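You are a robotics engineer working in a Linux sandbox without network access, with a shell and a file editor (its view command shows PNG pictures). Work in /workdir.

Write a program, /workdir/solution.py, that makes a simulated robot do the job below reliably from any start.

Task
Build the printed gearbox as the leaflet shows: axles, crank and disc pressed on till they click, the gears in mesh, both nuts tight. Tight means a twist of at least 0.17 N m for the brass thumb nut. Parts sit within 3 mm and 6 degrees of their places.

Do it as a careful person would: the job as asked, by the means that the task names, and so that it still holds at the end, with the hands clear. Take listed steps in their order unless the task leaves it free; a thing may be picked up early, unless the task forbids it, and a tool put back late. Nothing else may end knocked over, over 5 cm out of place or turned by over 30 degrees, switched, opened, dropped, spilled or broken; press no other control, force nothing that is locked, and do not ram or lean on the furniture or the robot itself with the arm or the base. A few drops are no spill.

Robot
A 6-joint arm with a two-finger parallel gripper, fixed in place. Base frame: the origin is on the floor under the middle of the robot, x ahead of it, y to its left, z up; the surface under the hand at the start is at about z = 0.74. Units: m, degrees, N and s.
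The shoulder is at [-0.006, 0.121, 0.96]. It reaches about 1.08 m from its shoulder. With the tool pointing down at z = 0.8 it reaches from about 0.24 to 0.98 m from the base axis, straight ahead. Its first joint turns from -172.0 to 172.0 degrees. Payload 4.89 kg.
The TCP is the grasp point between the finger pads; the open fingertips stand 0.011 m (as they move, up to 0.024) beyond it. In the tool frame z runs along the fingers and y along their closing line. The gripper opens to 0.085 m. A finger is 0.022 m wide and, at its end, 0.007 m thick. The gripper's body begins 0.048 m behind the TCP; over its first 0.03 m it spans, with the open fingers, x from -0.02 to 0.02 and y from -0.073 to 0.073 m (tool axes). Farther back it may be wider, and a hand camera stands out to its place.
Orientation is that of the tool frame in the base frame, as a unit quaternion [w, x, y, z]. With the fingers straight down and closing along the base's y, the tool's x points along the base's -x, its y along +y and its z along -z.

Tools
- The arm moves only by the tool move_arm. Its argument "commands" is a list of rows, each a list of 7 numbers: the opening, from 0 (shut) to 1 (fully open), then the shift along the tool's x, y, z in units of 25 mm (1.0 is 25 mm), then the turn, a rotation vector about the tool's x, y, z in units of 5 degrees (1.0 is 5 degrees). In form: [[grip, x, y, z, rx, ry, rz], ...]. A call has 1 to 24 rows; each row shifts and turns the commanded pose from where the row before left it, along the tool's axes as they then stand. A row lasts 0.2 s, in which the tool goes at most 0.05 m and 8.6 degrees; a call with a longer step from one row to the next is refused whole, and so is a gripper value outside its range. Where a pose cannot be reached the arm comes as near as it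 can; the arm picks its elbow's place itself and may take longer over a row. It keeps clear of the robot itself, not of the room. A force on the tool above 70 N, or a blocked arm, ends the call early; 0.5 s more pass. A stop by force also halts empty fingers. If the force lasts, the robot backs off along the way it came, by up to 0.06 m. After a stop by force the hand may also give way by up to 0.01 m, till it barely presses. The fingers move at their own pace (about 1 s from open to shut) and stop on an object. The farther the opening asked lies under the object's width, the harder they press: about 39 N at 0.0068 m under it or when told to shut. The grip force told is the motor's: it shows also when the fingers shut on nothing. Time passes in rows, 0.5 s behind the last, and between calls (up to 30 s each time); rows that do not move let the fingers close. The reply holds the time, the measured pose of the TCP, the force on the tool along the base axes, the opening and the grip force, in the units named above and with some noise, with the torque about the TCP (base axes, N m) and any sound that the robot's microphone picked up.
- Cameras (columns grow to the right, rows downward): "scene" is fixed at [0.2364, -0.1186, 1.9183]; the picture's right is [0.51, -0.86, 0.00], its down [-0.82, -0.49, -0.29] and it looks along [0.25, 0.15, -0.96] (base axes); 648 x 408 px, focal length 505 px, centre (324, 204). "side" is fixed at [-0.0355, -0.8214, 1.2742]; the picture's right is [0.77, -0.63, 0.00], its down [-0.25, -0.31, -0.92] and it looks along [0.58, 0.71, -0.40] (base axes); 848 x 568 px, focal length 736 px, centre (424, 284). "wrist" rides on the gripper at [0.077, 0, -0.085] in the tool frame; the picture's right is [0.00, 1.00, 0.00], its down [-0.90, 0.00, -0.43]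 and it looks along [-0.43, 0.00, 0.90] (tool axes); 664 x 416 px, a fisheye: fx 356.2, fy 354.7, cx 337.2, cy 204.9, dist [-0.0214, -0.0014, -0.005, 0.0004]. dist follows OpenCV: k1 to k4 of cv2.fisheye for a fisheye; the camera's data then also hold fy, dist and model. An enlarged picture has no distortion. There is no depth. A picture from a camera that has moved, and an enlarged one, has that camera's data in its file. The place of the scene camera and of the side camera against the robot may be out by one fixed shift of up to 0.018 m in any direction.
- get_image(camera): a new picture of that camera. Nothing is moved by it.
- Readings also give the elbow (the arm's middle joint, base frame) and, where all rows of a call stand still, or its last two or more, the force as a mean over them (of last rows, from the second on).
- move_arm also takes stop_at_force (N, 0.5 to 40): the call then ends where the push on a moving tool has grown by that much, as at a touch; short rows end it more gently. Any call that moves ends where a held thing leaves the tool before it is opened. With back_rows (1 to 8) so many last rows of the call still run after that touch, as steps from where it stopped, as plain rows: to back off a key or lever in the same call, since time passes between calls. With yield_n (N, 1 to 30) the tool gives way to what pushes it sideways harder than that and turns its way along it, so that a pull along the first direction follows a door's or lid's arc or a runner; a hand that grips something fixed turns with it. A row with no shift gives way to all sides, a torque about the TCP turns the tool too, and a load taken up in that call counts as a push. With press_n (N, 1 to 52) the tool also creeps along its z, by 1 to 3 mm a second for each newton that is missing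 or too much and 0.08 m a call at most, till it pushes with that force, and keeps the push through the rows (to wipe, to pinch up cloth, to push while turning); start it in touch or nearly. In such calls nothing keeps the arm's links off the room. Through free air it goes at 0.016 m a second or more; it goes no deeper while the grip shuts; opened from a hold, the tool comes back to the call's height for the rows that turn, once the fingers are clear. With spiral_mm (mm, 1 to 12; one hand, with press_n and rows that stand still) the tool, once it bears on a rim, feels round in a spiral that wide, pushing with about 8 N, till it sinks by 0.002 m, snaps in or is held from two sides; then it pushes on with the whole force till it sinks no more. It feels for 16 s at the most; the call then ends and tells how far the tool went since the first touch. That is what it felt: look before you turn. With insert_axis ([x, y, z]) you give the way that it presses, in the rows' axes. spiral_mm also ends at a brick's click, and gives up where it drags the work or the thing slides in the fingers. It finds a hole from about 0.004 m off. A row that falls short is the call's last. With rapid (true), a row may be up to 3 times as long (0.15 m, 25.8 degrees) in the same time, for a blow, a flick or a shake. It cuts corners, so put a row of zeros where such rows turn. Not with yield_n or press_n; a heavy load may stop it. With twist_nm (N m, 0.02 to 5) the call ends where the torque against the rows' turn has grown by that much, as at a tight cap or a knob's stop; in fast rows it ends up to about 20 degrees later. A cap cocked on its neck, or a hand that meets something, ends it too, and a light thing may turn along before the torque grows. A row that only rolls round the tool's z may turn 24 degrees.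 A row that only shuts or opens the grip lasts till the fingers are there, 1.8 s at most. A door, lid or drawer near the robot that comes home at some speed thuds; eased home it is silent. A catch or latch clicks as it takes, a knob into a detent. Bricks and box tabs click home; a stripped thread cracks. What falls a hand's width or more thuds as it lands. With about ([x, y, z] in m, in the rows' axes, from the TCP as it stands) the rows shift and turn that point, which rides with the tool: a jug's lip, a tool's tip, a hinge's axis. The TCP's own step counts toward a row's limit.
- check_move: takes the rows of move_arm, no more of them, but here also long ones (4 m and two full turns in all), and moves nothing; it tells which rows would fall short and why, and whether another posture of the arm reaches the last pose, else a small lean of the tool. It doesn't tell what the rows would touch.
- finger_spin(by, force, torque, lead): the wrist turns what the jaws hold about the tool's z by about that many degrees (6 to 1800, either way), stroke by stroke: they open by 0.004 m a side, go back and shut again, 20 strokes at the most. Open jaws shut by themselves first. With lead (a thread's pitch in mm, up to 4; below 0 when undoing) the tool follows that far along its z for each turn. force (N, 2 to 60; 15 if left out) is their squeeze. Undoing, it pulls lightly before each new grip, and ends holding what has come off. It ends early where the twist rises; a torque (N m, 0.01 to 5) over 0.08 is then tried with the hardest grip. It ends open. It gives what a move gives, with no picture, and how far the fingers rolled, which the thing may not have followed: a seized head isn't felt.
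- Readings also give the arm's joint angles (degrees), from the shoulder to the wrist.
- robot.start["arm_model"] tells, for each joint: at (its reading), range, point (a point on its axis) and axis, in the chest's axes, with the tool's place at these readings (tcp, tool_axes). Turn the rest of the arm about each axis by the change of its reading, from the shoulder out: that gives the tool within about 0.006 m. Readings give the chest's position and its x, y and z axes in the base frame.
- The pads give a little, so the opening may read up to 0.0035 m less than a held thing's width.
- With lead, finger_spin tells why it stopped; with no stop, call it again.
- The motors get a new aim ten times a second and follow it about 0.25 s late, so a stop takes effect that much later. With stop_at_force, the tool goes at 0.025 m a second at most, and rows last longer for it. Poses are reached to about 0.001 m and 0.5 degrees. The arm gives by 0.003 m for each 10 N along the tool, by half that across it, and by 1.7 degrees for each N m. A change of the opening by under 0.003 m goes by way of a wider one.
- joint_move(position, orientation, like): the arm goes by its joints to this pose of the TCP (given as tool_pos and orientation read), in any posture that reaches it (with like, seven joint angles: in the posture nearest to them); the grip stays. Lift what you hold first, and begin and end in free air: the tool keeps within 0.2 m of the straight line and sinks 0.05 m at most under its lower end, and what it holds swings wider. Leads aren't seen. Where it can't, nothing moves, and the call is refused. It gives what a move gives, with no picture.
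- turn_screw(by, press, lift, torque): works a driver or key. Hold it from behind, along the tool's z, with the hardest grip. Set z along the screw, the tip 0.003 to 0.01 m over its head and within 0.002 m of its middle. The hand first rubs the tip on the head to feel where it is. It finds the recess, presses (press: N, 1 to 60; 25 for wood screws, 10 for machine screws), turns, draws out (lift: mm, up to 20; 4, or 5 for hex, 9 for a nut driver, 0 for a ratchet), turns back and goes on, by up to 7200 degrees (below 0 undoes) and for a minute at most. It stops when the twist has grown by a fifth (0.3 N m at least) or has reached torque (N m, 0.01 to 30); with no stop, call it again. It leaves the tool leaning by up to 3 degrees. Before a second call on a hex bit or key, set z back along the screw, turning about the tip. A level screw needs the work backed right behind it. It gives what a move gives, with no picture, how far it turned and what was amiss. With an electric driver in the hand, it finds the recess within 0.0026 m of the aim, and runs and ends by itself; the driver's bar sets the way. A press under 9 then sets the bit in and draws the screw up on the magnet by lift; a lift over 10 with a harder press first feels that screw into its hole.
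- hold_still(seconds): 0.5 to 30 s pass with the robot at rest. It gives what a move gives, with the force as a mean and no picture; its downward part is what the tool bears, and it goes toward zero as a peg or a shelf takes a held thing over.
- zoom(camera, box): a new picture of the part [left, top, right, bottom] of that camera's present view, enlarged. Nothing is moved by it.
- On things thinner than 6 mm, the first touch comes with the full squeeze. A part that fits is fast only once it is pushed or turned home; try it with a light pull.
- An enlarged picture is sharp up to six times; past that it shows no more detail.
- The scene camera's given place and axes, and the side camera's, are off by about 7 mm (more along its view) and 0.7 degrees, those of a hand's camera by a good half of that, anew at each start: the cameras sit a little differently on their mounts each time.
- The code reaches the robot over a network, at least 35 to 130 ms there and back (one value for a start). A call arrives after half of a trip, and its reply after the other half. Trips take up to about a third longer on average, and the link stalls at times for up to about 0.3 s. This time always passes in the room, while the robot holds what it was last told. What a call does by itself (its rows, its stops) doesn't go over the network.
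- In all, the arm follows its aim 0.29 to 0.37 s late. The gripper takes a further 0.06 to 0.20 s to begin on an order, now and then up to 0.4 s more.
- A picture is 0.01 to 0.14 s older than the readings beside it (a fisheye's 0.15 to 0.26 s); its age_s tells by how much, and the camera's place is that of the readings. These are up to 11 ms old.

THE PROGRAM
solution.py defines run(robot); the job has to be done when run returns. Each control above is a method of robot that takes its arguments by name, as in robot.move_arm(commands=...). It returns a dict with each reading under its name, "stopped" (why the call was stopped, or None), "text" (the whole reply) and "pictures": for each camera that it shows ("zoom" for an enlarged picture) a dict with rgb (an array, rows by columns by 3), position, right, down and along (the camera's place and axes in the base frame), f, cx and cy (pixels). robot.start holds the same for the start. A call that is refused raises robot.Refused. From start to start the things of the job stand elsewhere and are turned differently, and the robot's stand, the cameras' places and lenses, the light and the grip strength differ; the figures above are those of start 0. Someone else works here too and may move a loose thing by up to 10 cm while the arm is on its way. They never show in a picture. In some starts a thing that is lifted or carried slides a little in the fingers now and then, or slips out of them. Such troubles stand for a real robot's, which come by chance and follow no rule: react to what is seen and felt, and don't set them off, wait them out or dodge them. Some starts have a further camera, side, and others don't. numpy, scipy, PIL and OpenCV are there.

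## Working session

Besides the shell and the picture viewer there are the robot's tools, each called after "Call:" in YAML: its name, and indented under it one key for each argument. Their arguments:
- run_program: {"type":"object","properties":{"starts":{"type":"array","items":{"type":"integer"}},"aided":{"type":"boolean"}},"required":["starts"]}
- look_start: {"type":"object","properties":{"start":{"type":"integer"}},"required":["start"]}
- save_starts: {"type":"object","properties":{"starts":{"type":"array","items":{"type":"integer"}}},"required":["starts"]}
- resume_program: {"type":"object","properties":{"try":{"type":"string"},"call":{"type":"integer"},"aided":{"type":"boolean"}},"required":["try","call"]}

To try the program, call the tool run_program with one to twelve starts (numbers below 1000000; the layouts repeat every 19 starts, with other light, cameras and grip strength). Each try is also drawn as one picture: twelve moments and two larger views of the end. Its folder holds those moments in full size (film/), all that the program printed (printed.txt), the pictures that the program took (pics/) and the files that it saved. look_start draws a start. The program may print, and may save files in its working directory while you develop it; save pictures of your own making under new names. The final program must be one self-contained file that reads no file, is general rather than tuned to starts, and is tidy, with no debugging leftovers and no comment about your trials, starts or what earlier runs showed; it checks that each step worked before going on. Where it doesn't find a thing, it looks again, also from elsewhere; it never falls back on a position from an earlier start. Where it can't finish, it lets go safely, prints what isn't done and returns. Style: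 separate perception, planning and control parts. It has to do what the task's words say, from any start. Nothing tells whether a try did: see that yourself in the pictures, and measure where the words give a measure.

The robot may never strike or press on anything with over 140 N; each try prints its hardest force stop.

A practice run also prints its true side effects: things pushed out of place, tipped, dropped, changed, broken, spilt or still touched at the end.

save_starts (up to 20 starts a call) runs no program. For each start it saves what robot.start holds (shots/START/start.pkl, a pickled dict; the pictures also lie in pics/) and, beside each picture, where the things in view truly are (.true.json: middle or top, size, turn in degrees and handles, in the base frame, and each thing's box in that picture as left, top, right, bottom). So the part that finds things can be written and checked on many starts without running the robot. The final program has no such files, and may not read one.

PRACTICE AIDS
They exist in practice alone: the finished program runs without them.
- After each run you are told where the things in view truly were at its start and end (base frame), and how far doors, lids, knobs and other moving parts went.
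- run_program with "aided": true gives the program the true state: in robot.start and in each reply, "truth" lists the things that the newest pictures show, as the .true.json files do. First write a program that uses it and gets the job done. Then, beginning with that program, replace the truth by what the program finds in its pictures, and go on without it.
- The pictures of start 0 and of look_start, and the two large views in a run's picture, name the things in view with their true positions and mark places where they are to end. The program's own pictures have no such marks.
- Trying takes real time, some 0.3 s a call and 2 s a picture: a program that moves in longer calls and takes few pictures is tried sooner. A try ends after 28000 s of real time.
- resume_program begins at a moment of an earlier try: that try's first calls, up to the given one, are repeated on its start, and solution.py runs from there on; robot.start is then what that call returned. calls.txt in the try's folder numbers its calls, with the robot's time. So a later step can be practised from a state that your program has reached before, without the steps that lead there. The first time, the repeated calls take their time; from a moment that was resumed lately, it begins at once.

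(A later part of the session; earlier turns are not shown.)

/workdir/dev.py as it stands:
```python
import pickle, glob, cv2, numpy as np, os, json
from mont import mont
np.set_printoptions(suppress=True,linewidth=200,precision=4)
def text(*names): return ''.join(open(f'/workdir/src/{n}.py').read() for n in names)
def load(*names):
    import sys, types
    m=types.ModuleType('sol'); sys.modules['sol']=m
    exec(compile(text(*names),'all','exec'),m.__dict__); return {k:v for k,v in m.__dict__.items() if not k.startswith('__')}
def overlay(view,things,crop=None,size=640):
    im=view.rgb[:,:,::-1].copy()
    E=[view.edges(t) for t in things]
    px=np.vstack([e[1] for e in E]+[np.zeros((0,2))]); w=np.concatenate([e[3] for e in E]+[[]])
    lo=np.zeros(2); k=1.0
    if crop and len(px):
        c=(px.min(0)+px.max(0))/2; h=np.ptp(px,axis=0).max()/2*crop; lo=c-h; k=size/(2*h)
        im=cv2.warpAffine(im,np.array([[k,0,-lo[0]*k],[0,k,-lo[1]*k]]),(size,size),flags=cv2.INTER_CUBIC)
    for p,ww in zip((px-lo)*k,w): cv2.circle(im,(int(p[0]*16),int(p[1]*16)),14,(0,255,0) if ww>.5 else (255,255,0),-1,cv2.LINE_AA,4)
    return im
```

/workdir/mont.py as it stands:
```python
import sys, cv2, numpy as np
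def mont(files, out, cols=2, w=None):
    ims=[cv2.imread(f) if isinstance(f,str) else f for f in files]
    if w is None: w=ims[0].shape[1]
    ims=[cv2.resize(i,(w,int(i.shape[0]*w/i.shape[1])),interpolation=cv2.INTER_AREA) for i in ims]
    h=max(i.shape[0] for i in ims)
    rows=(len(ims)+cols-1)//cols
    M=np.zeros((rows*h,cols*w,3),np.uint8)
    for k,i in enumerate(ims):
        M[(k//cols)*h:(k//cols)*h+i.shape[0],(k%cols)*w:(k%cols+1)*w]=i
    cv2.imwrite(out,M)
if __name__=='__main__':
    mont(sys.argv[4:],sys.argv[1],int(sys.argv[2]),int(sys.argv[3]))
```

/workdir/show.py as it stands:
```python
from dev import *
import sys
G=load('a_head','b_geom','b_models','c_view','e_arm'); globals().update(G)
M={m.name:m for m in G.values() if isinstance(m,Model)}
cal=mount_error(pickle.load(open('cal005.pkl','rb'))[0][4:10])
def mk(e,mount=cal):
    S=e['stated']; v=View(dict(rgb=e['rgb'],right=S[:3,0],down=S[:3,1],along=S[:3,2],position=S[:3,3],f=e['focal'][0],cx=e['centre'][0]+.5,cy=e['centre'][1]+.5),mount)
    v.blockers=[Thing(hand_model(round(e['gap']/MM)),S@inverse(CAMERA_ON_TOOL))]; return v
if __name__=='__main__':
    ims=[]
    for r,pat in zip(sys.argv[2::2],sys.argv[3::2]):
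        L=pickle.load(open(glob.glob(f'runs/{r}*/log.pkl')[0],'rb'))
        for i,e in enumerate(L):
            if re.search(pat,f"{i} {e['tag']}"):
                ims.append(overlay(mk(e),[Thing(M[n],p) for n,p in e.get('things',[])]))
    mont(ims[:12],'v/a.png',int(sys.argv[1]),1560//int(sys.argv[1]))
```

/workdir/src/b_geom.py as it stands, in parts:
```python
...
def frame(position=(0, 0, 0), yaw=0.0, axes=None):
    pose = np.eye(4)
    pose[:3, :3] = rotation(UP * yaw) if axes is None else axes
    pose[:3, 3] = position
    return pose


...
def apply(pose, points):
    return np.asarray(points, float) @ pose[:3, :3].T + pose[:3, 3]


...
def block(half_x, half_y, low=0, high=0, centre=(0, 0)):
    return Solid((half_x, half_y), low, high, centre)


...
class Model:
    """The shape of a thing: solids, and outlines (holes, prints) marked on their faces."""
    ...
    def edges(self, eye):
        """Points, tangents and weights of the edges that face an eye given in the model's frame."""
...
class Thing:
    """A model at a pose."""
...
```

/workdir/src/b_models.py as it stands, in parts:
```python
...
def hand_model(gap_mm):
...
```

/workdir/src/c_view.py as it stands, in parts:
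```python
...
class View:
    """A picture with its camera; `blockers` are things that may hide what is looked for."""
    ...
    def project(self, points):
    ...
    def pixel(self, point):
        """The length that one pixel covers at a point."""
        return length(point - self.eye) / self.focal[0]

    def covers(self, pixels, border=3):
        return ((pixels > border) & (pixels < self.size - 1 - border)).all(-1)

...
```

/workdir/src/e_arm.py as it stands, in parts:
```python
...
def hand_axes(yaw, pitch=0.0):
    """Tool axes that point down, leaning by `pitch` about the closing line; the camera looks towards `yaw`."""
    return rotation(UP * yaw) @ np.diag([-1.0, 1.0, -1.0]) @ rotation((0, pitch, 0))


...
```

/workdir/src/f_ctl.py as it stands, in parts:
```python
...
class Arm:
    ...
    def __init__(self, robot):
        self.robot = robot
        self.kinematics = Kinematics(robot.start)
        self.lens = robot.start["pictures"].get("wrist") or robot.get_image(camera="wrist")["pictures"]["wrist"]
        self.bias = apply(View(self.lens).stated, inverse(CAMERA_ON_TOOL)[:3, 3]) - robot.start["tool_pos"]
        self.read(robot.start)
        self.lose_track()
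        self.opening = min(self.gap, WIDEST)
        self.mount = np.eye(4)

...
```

```bash
cd /workdir; grep -v '^\.\.\.' runs/009*/printed.txt | tr -s ' ' | grep -vE "lifted|opened|at part|gripped|in hand" | cut -c1-400
```

```text
== axle [0.6648 0.2156 0.7452] 0.0 0.67
base moved [ 0.1334 -0.4102 0. ] -0.06 0.71 held moved [-0.0415 -0.0106 -0.1465] 0.85 free [-1.45 -0.25 2.93] 1.38 0.89
17.7 near err [ 0.5 0.3 -0.1] [0. 0. 0.23] F[0.1, -0.1, -0.6] M[-0.02, 0.0, 0.04] gap 0.0075 39.4 None []
19.2 on err [ 1.6 -1.4 8. ] [0. 0. 0.23] F[0.3, -0.8, 0.2] M[-0.01, -0.03, -0.03] gap 0.0075 38.6 stopped in row 4: the force on the tool changed by as much as was asked; the com []
25.4 spiral err [-0.1 0.7 -0.1] [-0.11 -0.02 0.21] F[0.1, -0.6, 0.4] M[-0.05, -0.03, 0.02] gap 0.0075 38.2 stopped in row 2: it sank and bears again, or is held from two sides; the comman ['the tool went since the first touch: [-0.0016, 0.0022, -0.0138]', 'heard: snap']
26.6 down err [-0. 0.5 -0.1] [0.11 0.02 0.21] F[-2.8, 2.6, 7.7] M[0.07, 0.03, 0.01] gap 0.0075 39.1 None []
28.0 press err [-0. 0.5 -0.1] [0.21 0.15 0.23] F[-4.1, 4.0, 14.0] M[0.15, 0.09, -0.01] gap 0.0075 39.3 None []
== axle [0.665 0.2757 0.7452] 0.0 0.69
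base moved [-0.5606 1.1992 0. ] -0.21 0.78 held moved [ 0.1798 -0.0801 -0.0728] 0.82 free [-0.01 -0.45 0.35] 0.38 0.84
51.4 near err [ 0.5 0.2 -0.3] [ 0.16 0.38 -0.15] F[0.1, -0.1, -0.8] M[0.01, 0.03, 0.01] gap 0.0075 38.9 None []
53.6 on err [-0.2 -0.2 -0.8] [ 0.06 -0.34 -0.29] F[-0.4, 0.2, -0.1] M[0.0, 0.03, -0.02] gap 0.0075 39.0 None []
55.0 down err [-0.3 0.8 -0.1] [-0.09 -0.13 -0.27] F[-0.3, 1.6, 5.8] M[0.05, -0.11, 0.0] gap 0.0075 39.3 None ['heard: snap']
56.3 press err [-0.2 0.8 -0.1] [-0.11 -0.02 -0.15] F[-3.0, 0.2, 15.2] M[0.09, 0.03, -0.02] gap 0.0075 38.9 None []
== long spacer [0.702 0.105 0.7392] 0.0 0.88
base moved [-0.4631 0.3863 0. ] 0.2 0.9 held moved [-0.2115 -0.1489 0.3199] 0.76 free [ 0.02 -0.03 -0.01] 0.89 0.7
77.7 near err [ 0.1 -0.6 0.8] [0.11 0.02 0.23] F[0.2, -0.4, -0.2] M[0.0, -0.01, -0.01] gap 0.0173 39.2 None []
79.4 on err [ 1.2 -0.3 5.8] [0.21 0.15 0.23] F[-1.5, 0.1, -0.2] M[0.0, 0.05, 0.0] gap 0.0173 38.5 stopped in row 5: the force on the tool changed by as much as was asked; the com []
97.0 spiral err [-0.2 -0.8 -0.3] [ 0.1 -0.56 0.23] F[-0.1, -0.6, 1.8] M[0.0, 0.02, 0.0] gap 0.0173 38.7 stopped in row 2: it sank and bears again, or is held from two sides; the comman ['the tool went since the first touch: [-0.0013, -0.0005, 0.0]']
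98.1 down err [-0.4 -0.3 -0.2] [-0.18 -0.27 0.23] F[1.5, -1.5, 3.0] M[0.03, -0.06, -0.03] gap 0.0173 38.8 None []
placed at [57.2695 -0.0435 22.1758] 0.9
== pinion [0.688 0.0141 0.7392] 27.8 0.87
base moved [-0.3371 -1.3948 0. ] -0.02 0.88 held moved [ 0.4138 -0.1631 0.0695] 0.77 free [ 0.11 -0.11 -0.68] 0.0 0.86
120.9 near err [ 0.1 -0.6 0.5] [0.09 0.13 0.25] F[-0.2, 0.5, -1.1] M[0.01, 0.02, -0.01] gap 0.0174 38.6 None []
123.1 on err [ 0.1 -0.2 -0.5] [-0.23 -0.04 -0.22] F[-0.7, 0.8, 0.1] M[0.08, 0.05, 0.06] gap 0.0174 39.1 None []
126.1 down err [ 0.3 -0.3 -0.2] [-0.34 -0.06 -0.22] F[-2.1, 0.9, 1.2] M[0.07, -0.02, 0.01] gap 0.0174 38.8 stopped in row 11: the force on the tool changed by as much as was asked; the co []
placed at [-58.4507 -0.5781 20.9866] 0.81
== output gear [ 0.5859 -0.2691 0.7452] 11.2 0.95
base moved [-0.4023 0.6608 0. ] -0.04 0.74 held moved [-0.0768 0.0792 -0.0049] 0.83 free [-0.32 0.06 0.37] 0.0 0.87
148.6 near err [-0.4 0. 0.7] [ 0.09 0.13 -0.18] F[-0.1, 0.2, 0.3] M[0.0, -0.02, -0.04] gap 0.0177 38.9 None []
150.8 on err [0.6 0.4 1.8] [ 0.09 0.13 -0.18] F[0.1, -0.5, -0.6] M[-0.03, 0.01, 0.02] gap 0.0177 38.6 None []
152.8 down err [ 0.7 -0.3 -0.2] [ 0.09 0.13 -0.18] F[-0.6, 0.2, 0.7] M[0.01, 0.03, 0.02] gap 0.0177 38.3 stopped in row 6: the force on the tool changed by as much as was asked; the com []
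placed at [58.359 -0.2907 49.0745] 0.97
== pillar [0.6535 0.4875 0.7392] 0.0 0.87
base moved [ 0.6221 -0.7137 0. ] 0.04 0.85 held moved [ 0.0475 -0.2025 -0.0276] 0.7 free [-0.43 -0.29 1.24] 1.54 0.79
177.2 near err [ 1. -0.4 0.1] [ 0.17 -0.32 -0. ] F[-0.3, -0.6, 0.4] M[-0.02, 0.02, 0.01] gap 0.0179 38.7 None []
179.4 on err [ 0.3 -0.8 0.8] [ 0.17 -0.32 -0. ] F[0.6, 0.1, -0.6] M[0.01, 0.0, 0.03] gap 0.0179 38.1 None []
183.0 down err [ 0.2 -0.2 -0.1] [-0.02 0.11 -0. ] F[-0.9, 1.0, 3.4] M[0.02, -0.02, -0.02] gap 0.0179 38.6 None []
placed at [-104.2416 -0.105 21.2455] 0.81
== pillar [0.5699 0.5254 0.7392] 0.0 0.86
base moved [-0.3468 1.0705 0. ] -0.01 0.8 held moved [-0.1721 -0.0622 0.1186] 0.8 free [-0.66 -0.06 1.21] 0.46 0.84
208.0 near err [0.3 0.4 0.8] [0.18 0.27 0.12] F[-0.9, 0.4, 0.0] M[-0.02, 0.01, -0.01] gap 0.018 38.8 None []
209.5 on err [1.2 0.6 7.2] [0.07 0.25 0.12] F[0.1, -0.6, 0.3] M[-0.01, 0.0, -0.02] gap 0.018 38.5 stopped in row 4: the force on the tool changed by as much as was asked; the com []
216.6 spiral err [-0.2 -0. 0.3] [-0.08 0.45 -0.33] F[0.6, 0.9, 0.8] M[-0.02, -0.02, -0.01] gap 0.018 38.7 stopped in row 2: it sank and bears again, or is held from two sides; the comman ['the tool went since the first touch: [-0.0009, -0.0006, -0.0665]']
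217.8 down err [0.2 0.4 0.2] [-0.43 -0.19 0.12] F[-2.4, -0.6, 8.7] M[0.0, 0.08, -0.01] gap 0.018 38.2 None []
placed at [103.9997 0.0593 21.571 ] 0.79
== bridge bar [ 0.6945 -0.2736 0.7572] -87.9 0.96
base moved [ 0.0981 -0.4413 0. ] 0.08 0.96 held moved [ 0.122 0.0449 -0.0792] 0.92 free [ 0.14 0.04 -0.09] 0.0 0.94
242.9 near err [-0.6 0.8 -1.1] [ 0.02 -0.11 -0.14] F[-0.4, -0.4, 0.0] M[0.05, -0.02, 0.05] gap 0.0301 38.6 None []
244.8 on err [-0.8 -0.3 2.8] [ 0.12 -0.68 -0.03] F[0.2, 0.0, -0.7] M[0.01, 0.01, -0.01] gap 0.0301 38.7 stopped in row 7: the force on the tool changed by as much as was asked; the com []
256.1 spiral err [ 1.9 1.8 -0.4] [-0.45 -0.08 -0.37] F[-0.4, 0.4, -0.3] M[0.01, -0.03, -0.04] gap 0.0301 38.8 stopped in row 2: it sank and bears again, or is held from two sides; the comman ['the tool went since the first touch: [0.0023, 0.0022, -0.0003]']
257.3 down err [ 0.8 0.7 -0.3] [ 0.11 0.02 -0.03] F[0.2, 2.0, 5.0] M[0.06, -0.01, -0.17] gap 0.0301 38.8 None []
placed at [ 0.7176 0.6453 68.0902] 0.95
== thumb nut [0.7922 0.2396 0.7392] 0.0 0.8
base moved [1.0272 0.4964 0. ] -0.43 0.85 held moved [-0.3167 0.0115 0.2022] 0.54 free [-1.43 0.02 2.22] 0.67 0.62
281.6 near err [ 0.3 0.6 -0.5] [-0.11 -0.02 -0.12] F[-0.8, 0.6, -0.5] M[0.01, 0.02, 0.0] gap 0.024 39.1 None []
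283.7 touch err [0.2 1.1 5.3] [ 0. 0. -0.12] F[-1.1, 1.1, -0.7] M[0.04, 0.03, -0.02] gap 0.024 38.8 stopped in row 8: the force on the tool changed by as much as was asked; the com []
350.5 spin err [1. 0.8 2.4] [ 0.47 0.45 -179.42] F[0.4, -0.9, 0.0] M[0.0, 0.0, 0.0] gap 0.0373 0.1 None ['fingers rolled: 1080.0', 'strokes: 7']
nut at [-103.9321 0.8259 78.3357] 0.72
415.8 spin err [1.8 2.8 1.1] [ -0.45 0.83 141.43] F[0.0, -1.0, -0.3] M[-0.01, 0.0, 0.0] gap 0.0366 0.0 None ['fingers rolled: 940.0', 'strokes: 6']
nut at [-103.6398 0.8799 76.6812] 0.74
442.6 spin err [0.5 1.7 1.5] [ -0.34 -0.67 -142.37] F[-0.4, 1.0, 0.8] M[0.01, -0.03, 0.01] gap 0.0373 0.1 the twist at the wrist rose to the torque asked for ['fingers rolled: 127.0', 'strokes: 3']
nut at [-104.7273 0.7492 73.6768] 0.61
445.6 tried err [0.4 1.8 1.5] [ -0.52 -0.55 -143.96] F[-0.3, 0.2, -0.3] M[0.01, 0.03, -0.25] gap 0.024 38.9 stopped in row 2: the torque grew by the amount asked; the commanded pose is now []
Traceback (most recent call last):
 File "solution.py", line 729, in run
 s.pick(NUT,p,24.6,2); g=s.place(x,54,68)
 ~~~~~~^^^^^^^^^^^^^^
 File "solution.py", line 671, in pick
 t=search([v],[t.at(frame(pos,y)) for y in ys],grid(.008,.001),.001); assert refine([v],t,[3,3,0,0,0,3*bool(model.period)]).match>.4; t=refine([v],t,[3,3,0,0,0,3*bool(model.period)]); s.note(t)
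 ^^^^^^^^^^^^^^^^^^^^^^^^^^^^^^^^^^^^^^^^^^^^^^^^^^^^^^^
AssertionError

0.765 0 [(0.26, 0.16), (0.26, 0.16), (0.26, 0.16), (0.26, 0.16)]
0.765 15 [(0.2, 0.17), (0.24, 0.17), (0.28, 0.17), (0.23, 0.2)]
0.765 30 [(0.16, 0.2), (0.2, 0.17), (0.28, 0.17), (0.24, 0.29)]
0.765 -15 [(0.33, 0.17), (0.28, 0.17), (0.24, 0.17), (0.32, 0.18)]
0.8 0 [(0.25, 0.17), (0.25, 0.17), (0.25, 0.17), (0.25, 0.17)]
0.8 15 [(0.18, 0.17), (0.23, 0.17), (0.27, 0.18), (0.23, 0.22)]
0.8 30 [(0.16, 0.22), (0.2, 0.18), (0.26, 0.17), (0.24, 0.3)]
0.8 -15 [(0.32, 0.17), (0.27, 0.18), (0.23, 0.17), (0.31, 0.17)]
0.83 0 [(0.23, 0.17), (0.23, 0.17), (0.23, 0.17), (0.23, 0.17)]
0.83 15 [(0.18, 0.2), (0.21, 0.17), (0.24, 0.18), (0.23, 0.24)]
0.83 30 [(0.16, 0.25), (0.18, 0.18), (0.23, 0.18), (0.24, 0.32)]
0.83 -15 [(0.31, 0.17), (0.24, 0.18), (0.21, 0.17), (0.29, 0.16)]
0.87 0 [(0.21, 0.2), (0.2, 0.2), (0.2, 0.2), (0.22, 0.21)]
0.87 15 [(0.17, 0.23), (0.17, 0.18), (0.22, 0.21), (0.23, 0.28)]
0.87 30 [(0.16, 0.28), (0.16, 0.2), (0.24, 0.22), (0.24, 0.35)]
0.87 -15 [(0.28, 0.18), (0.22, 0.21), (0.17, 0.18), (0.27, 0.18)]
0.95 0 [(0.17, 0.28), (0.19, 0.29), (0.19, 0.29), (0.22, 0.3)]
0.95 15 [(0.16, 0.32), (0.16, 0.27), (0.23, 0.3), (0.23, 0.36)]
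0.95 30 [(0.16, 0.36), (0.16, 0.28), (0.25, 0.32), (0.24, 0.41)]
0.95 -15 [(0.23, 0.25), (0.23, 0.3), (0.16, 0.27), (0.21, 0.24)]
would fall short: row 18, 19, 20, 21, 22, 23 (row 18: joint 6 at its end (1 is at the shoulder); short by 0.012 m and 0.0 degrees; no clear posture reaches the last pose from here; it does with the tool turned by [-15.0, -2.0, -3.0] degrees about the base axes)
```

```bash
cd /workdir
python - <<'E'
from dev import *
ims=[pickle.load(open(f'shots/{k}/start.pkl','rb'))['pictures']['scene']['rgb'][:,:,::-1] for k in (1,2,3,5,6,7,8,10,12,14,16,17)]
mont(ims,'v/a.png',3,620)
for k in range(19):
    f=glob.glob(f'shots/{k}/pics/*.true.json'); T={}
    for g in f:
        d=json.load(open(g)); d=d if isinstance(d,list) else d.get('things',d)
        for t in d: T[(t['name'],tuple(t['centre']))]=t
    b=[t for t in T.values() if t['name']=='gearbox base'][0]; bar=[t for t in T.values() if t['name']=='bridge bar'][0]
    d=np.array([np.cos(np.radians(b['yaw'])),np.sin(np.radians(b['yaw']))]); c=np.array(b['centre'][:2])-[.06,0]
    by=bar['yaw']+90; e=np.array([np.cos(np.radians(by)),np.sin(np.radians(by))]); l=np.array([-e[1],e[0]]); q=np.array(b['centre'][:2])-bar['centre'][:2]
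    print(k,b['yaw'],'stud r',np.linalg.norm(c-d*.104).round(3),np.linalg.norm(c+d*.104).round(3),'bar',bar['centre'][:2],by,'base rel',(q@e).round(2),(q@l).round(2),'axis rel',(([.06,0]-np.array(bar['centre'][:2]))@e).round(2),(([.06,0]-np.array(bar['centre'][:2]))@l).round(2))
E
```

```text
0 21.0 stud r 0.254 0.44 bar [0.695, -0.274] 2.0 base rel -0.28 0.26 axis rel -0.63 0.3
1 -14.0 stud r 0.466 0.641 bar [0.778, -0.135] 0.0 base rel -0.19 0.31 axis rel -0.72 0.14
2 -1.0 stud r 0.385 0.591 bar [0.778, -0.235] 0.0 base rel -0.23 0.3 axis rel -0.72 0.24
3 -90.0 stud r 0.564 0.56 bar [0.728, -0.285] 0.0 base rel -0.12 0.3 axis rel -0.67 0.28
4 12.0 stud r 0.422 0.63 bar [0.809, -0.236] 4.0 base rel -0.21 0.34 axis rel -0.73 0.29
5 -34.0 stud r 0.452 0.66 bar [0.49, -0.681] -45.0 base rel -0.25 0.32 axis rel -0.79 0.18
6 22.0 stud r 0.64 0.848 bar [0.964, 0.136] 45.0 base rel -0.05 0.25 axis rel -0.74 0.54
7 -92.0 stud r 0.546 0.5 bar [0.678, -0.185] 0.0 base rel -0.11 0.28 axis rel -0.62 0.18
8 21.0 stud r 0.505 0.696 bar [0.828, -0.335] 0.0 base rel -0.17 0.32 axis rel -0.77 0.34
9 63.0 stud r 0.399 0.512 bar [0.678, -0.235] 0.0 base rel -0.17 0.29 axis rel -0.62 0.24
10 -90.0 stud r 0.611 0.595 bar [0.778, -0.235] 0.0 base rel -0.13 0.28 axis rel -0.72 0.24
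11 -5.0 stud r 0.316 0.524 bar [0.728, -0.235] 0.0 base rel -0.25 0.21 axis rel -0.67 0.24
12 -90.0 stud r 0.687 0.652 bar [0.828, -0.185] 0.0 base rel -0.12 0.3 axis rel -0.77 0.18
13 -89.0 stud r 0.625 0.57 bar [0.728, -0.135] 0.0 base rel -0.1 0.31 axis rel -0.67 0.14
14 -90.0 stud r 0.658 0.626 bar [0.778, -0.185] 0.0 base rel -0.09 0.28 axis rel -0.72 0.18
15 -90.0 stud r 0.63 0.61 bar [0.778, -0.235] 0.0 base rel -0.11 0.3 axis rel -0.72 0.24
16 -41.0 stud r 0.338 0.493 bar [0.678, -0.285] 0.0 base rel -0.21 0.28 axis rel -0.62 0.28
17 100.0 stud r 0.6 0.571 bar [0.828, -0.285] 0.0 base rel -0.19 0.3 axis rel -0.77 0.28
18 -167.0 stud r 0.587 0.381 bar [0.778, -0.285] 0.0 base rel -0.24 0.33 axis rel -0.72 0.28
```

View /workdir/v/a.png

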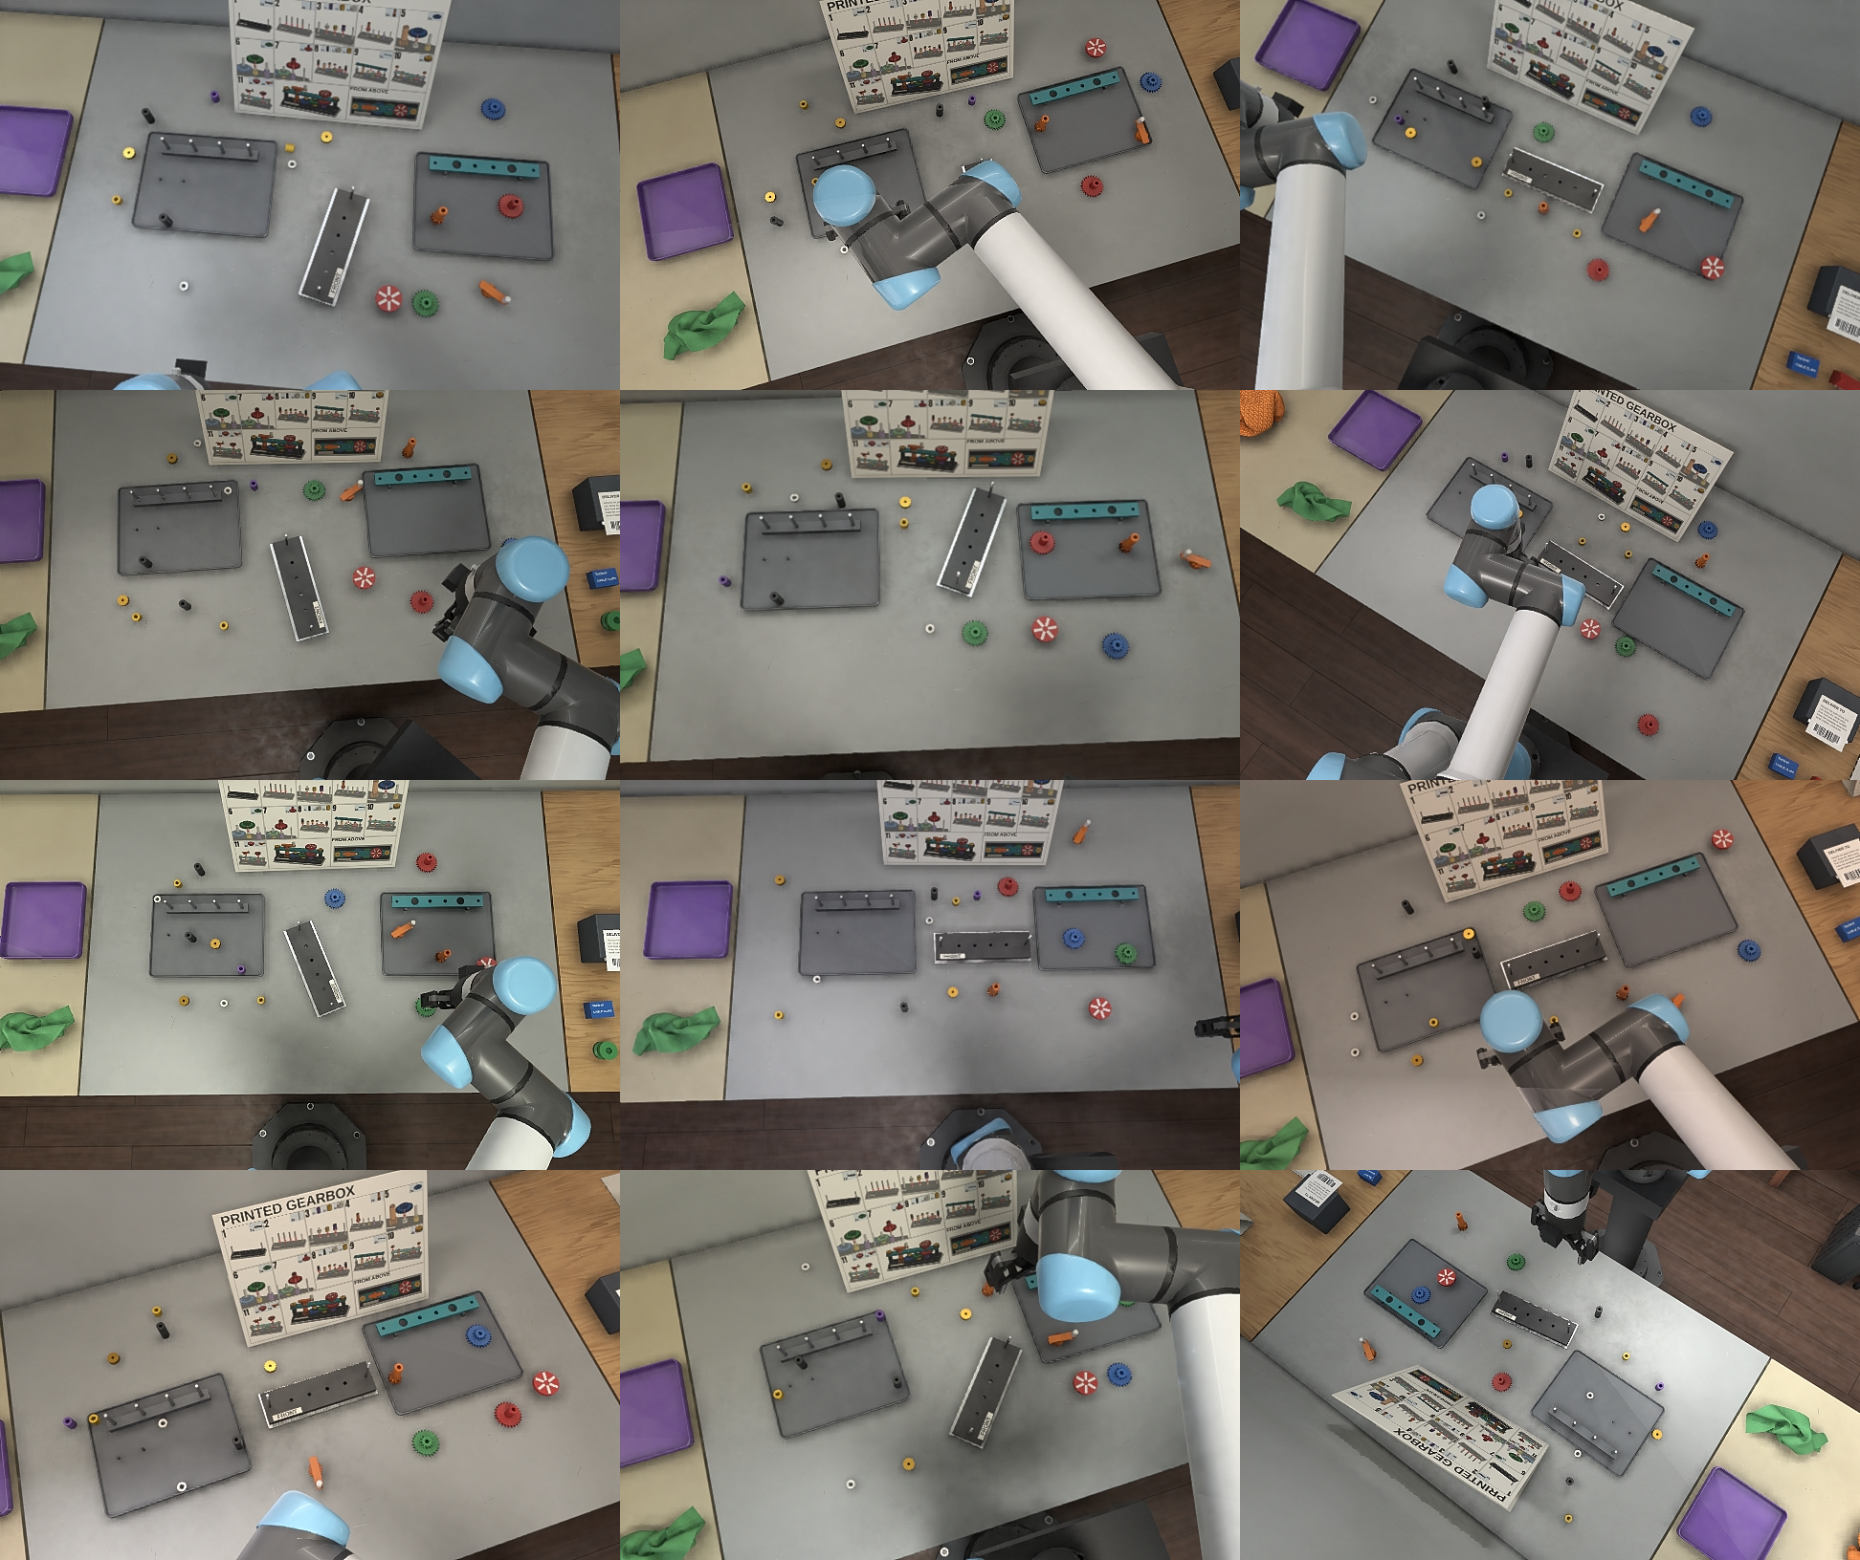

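```bash
cd /workdir && cat > t15.py <<'E'
from show import *
ims=[]
for k in (0,1,5,6,8,9,11,16):
    s=pickle.load(open(f'shots/{k}/start.pkl','rb')); v=View(s['pictures']['side']); T=frame(s['tool_pos'],axes=hand_axes(0))
    c=v.project(apply(T,[0.03,0,-0.06]))
    if not v.covers(c,20): continue
    cam=Thing(Model('','',[block(24,24,-125,-72,(82,0))]),T)
    h=0.13/v.pixel(T[:3,3]); kk=260/h
    im=cv2.warpAffine(v.rgb[:,:,::-1],np.array([[kk,0,-(c[0]-h)*kk],[0,kk,-(c[1]-h)*kk]]),(520,520),flags=cv2.INTER_CUBIC)
    im=(255*(im/255.)**.6).astype(np.uint8)
    for t in (cam,Thing(hand_model(85),T)):
        for p in (v.edges(t)[1]-c+h)*kk: cv2.circle(im,(int(p[0]),int(p[1])),1,(0,255,0),-1)
    ims.append(im)
mont(ims[:6],'v/a.png',3,520)
E
python t15.py
```

```text
(no output)
```

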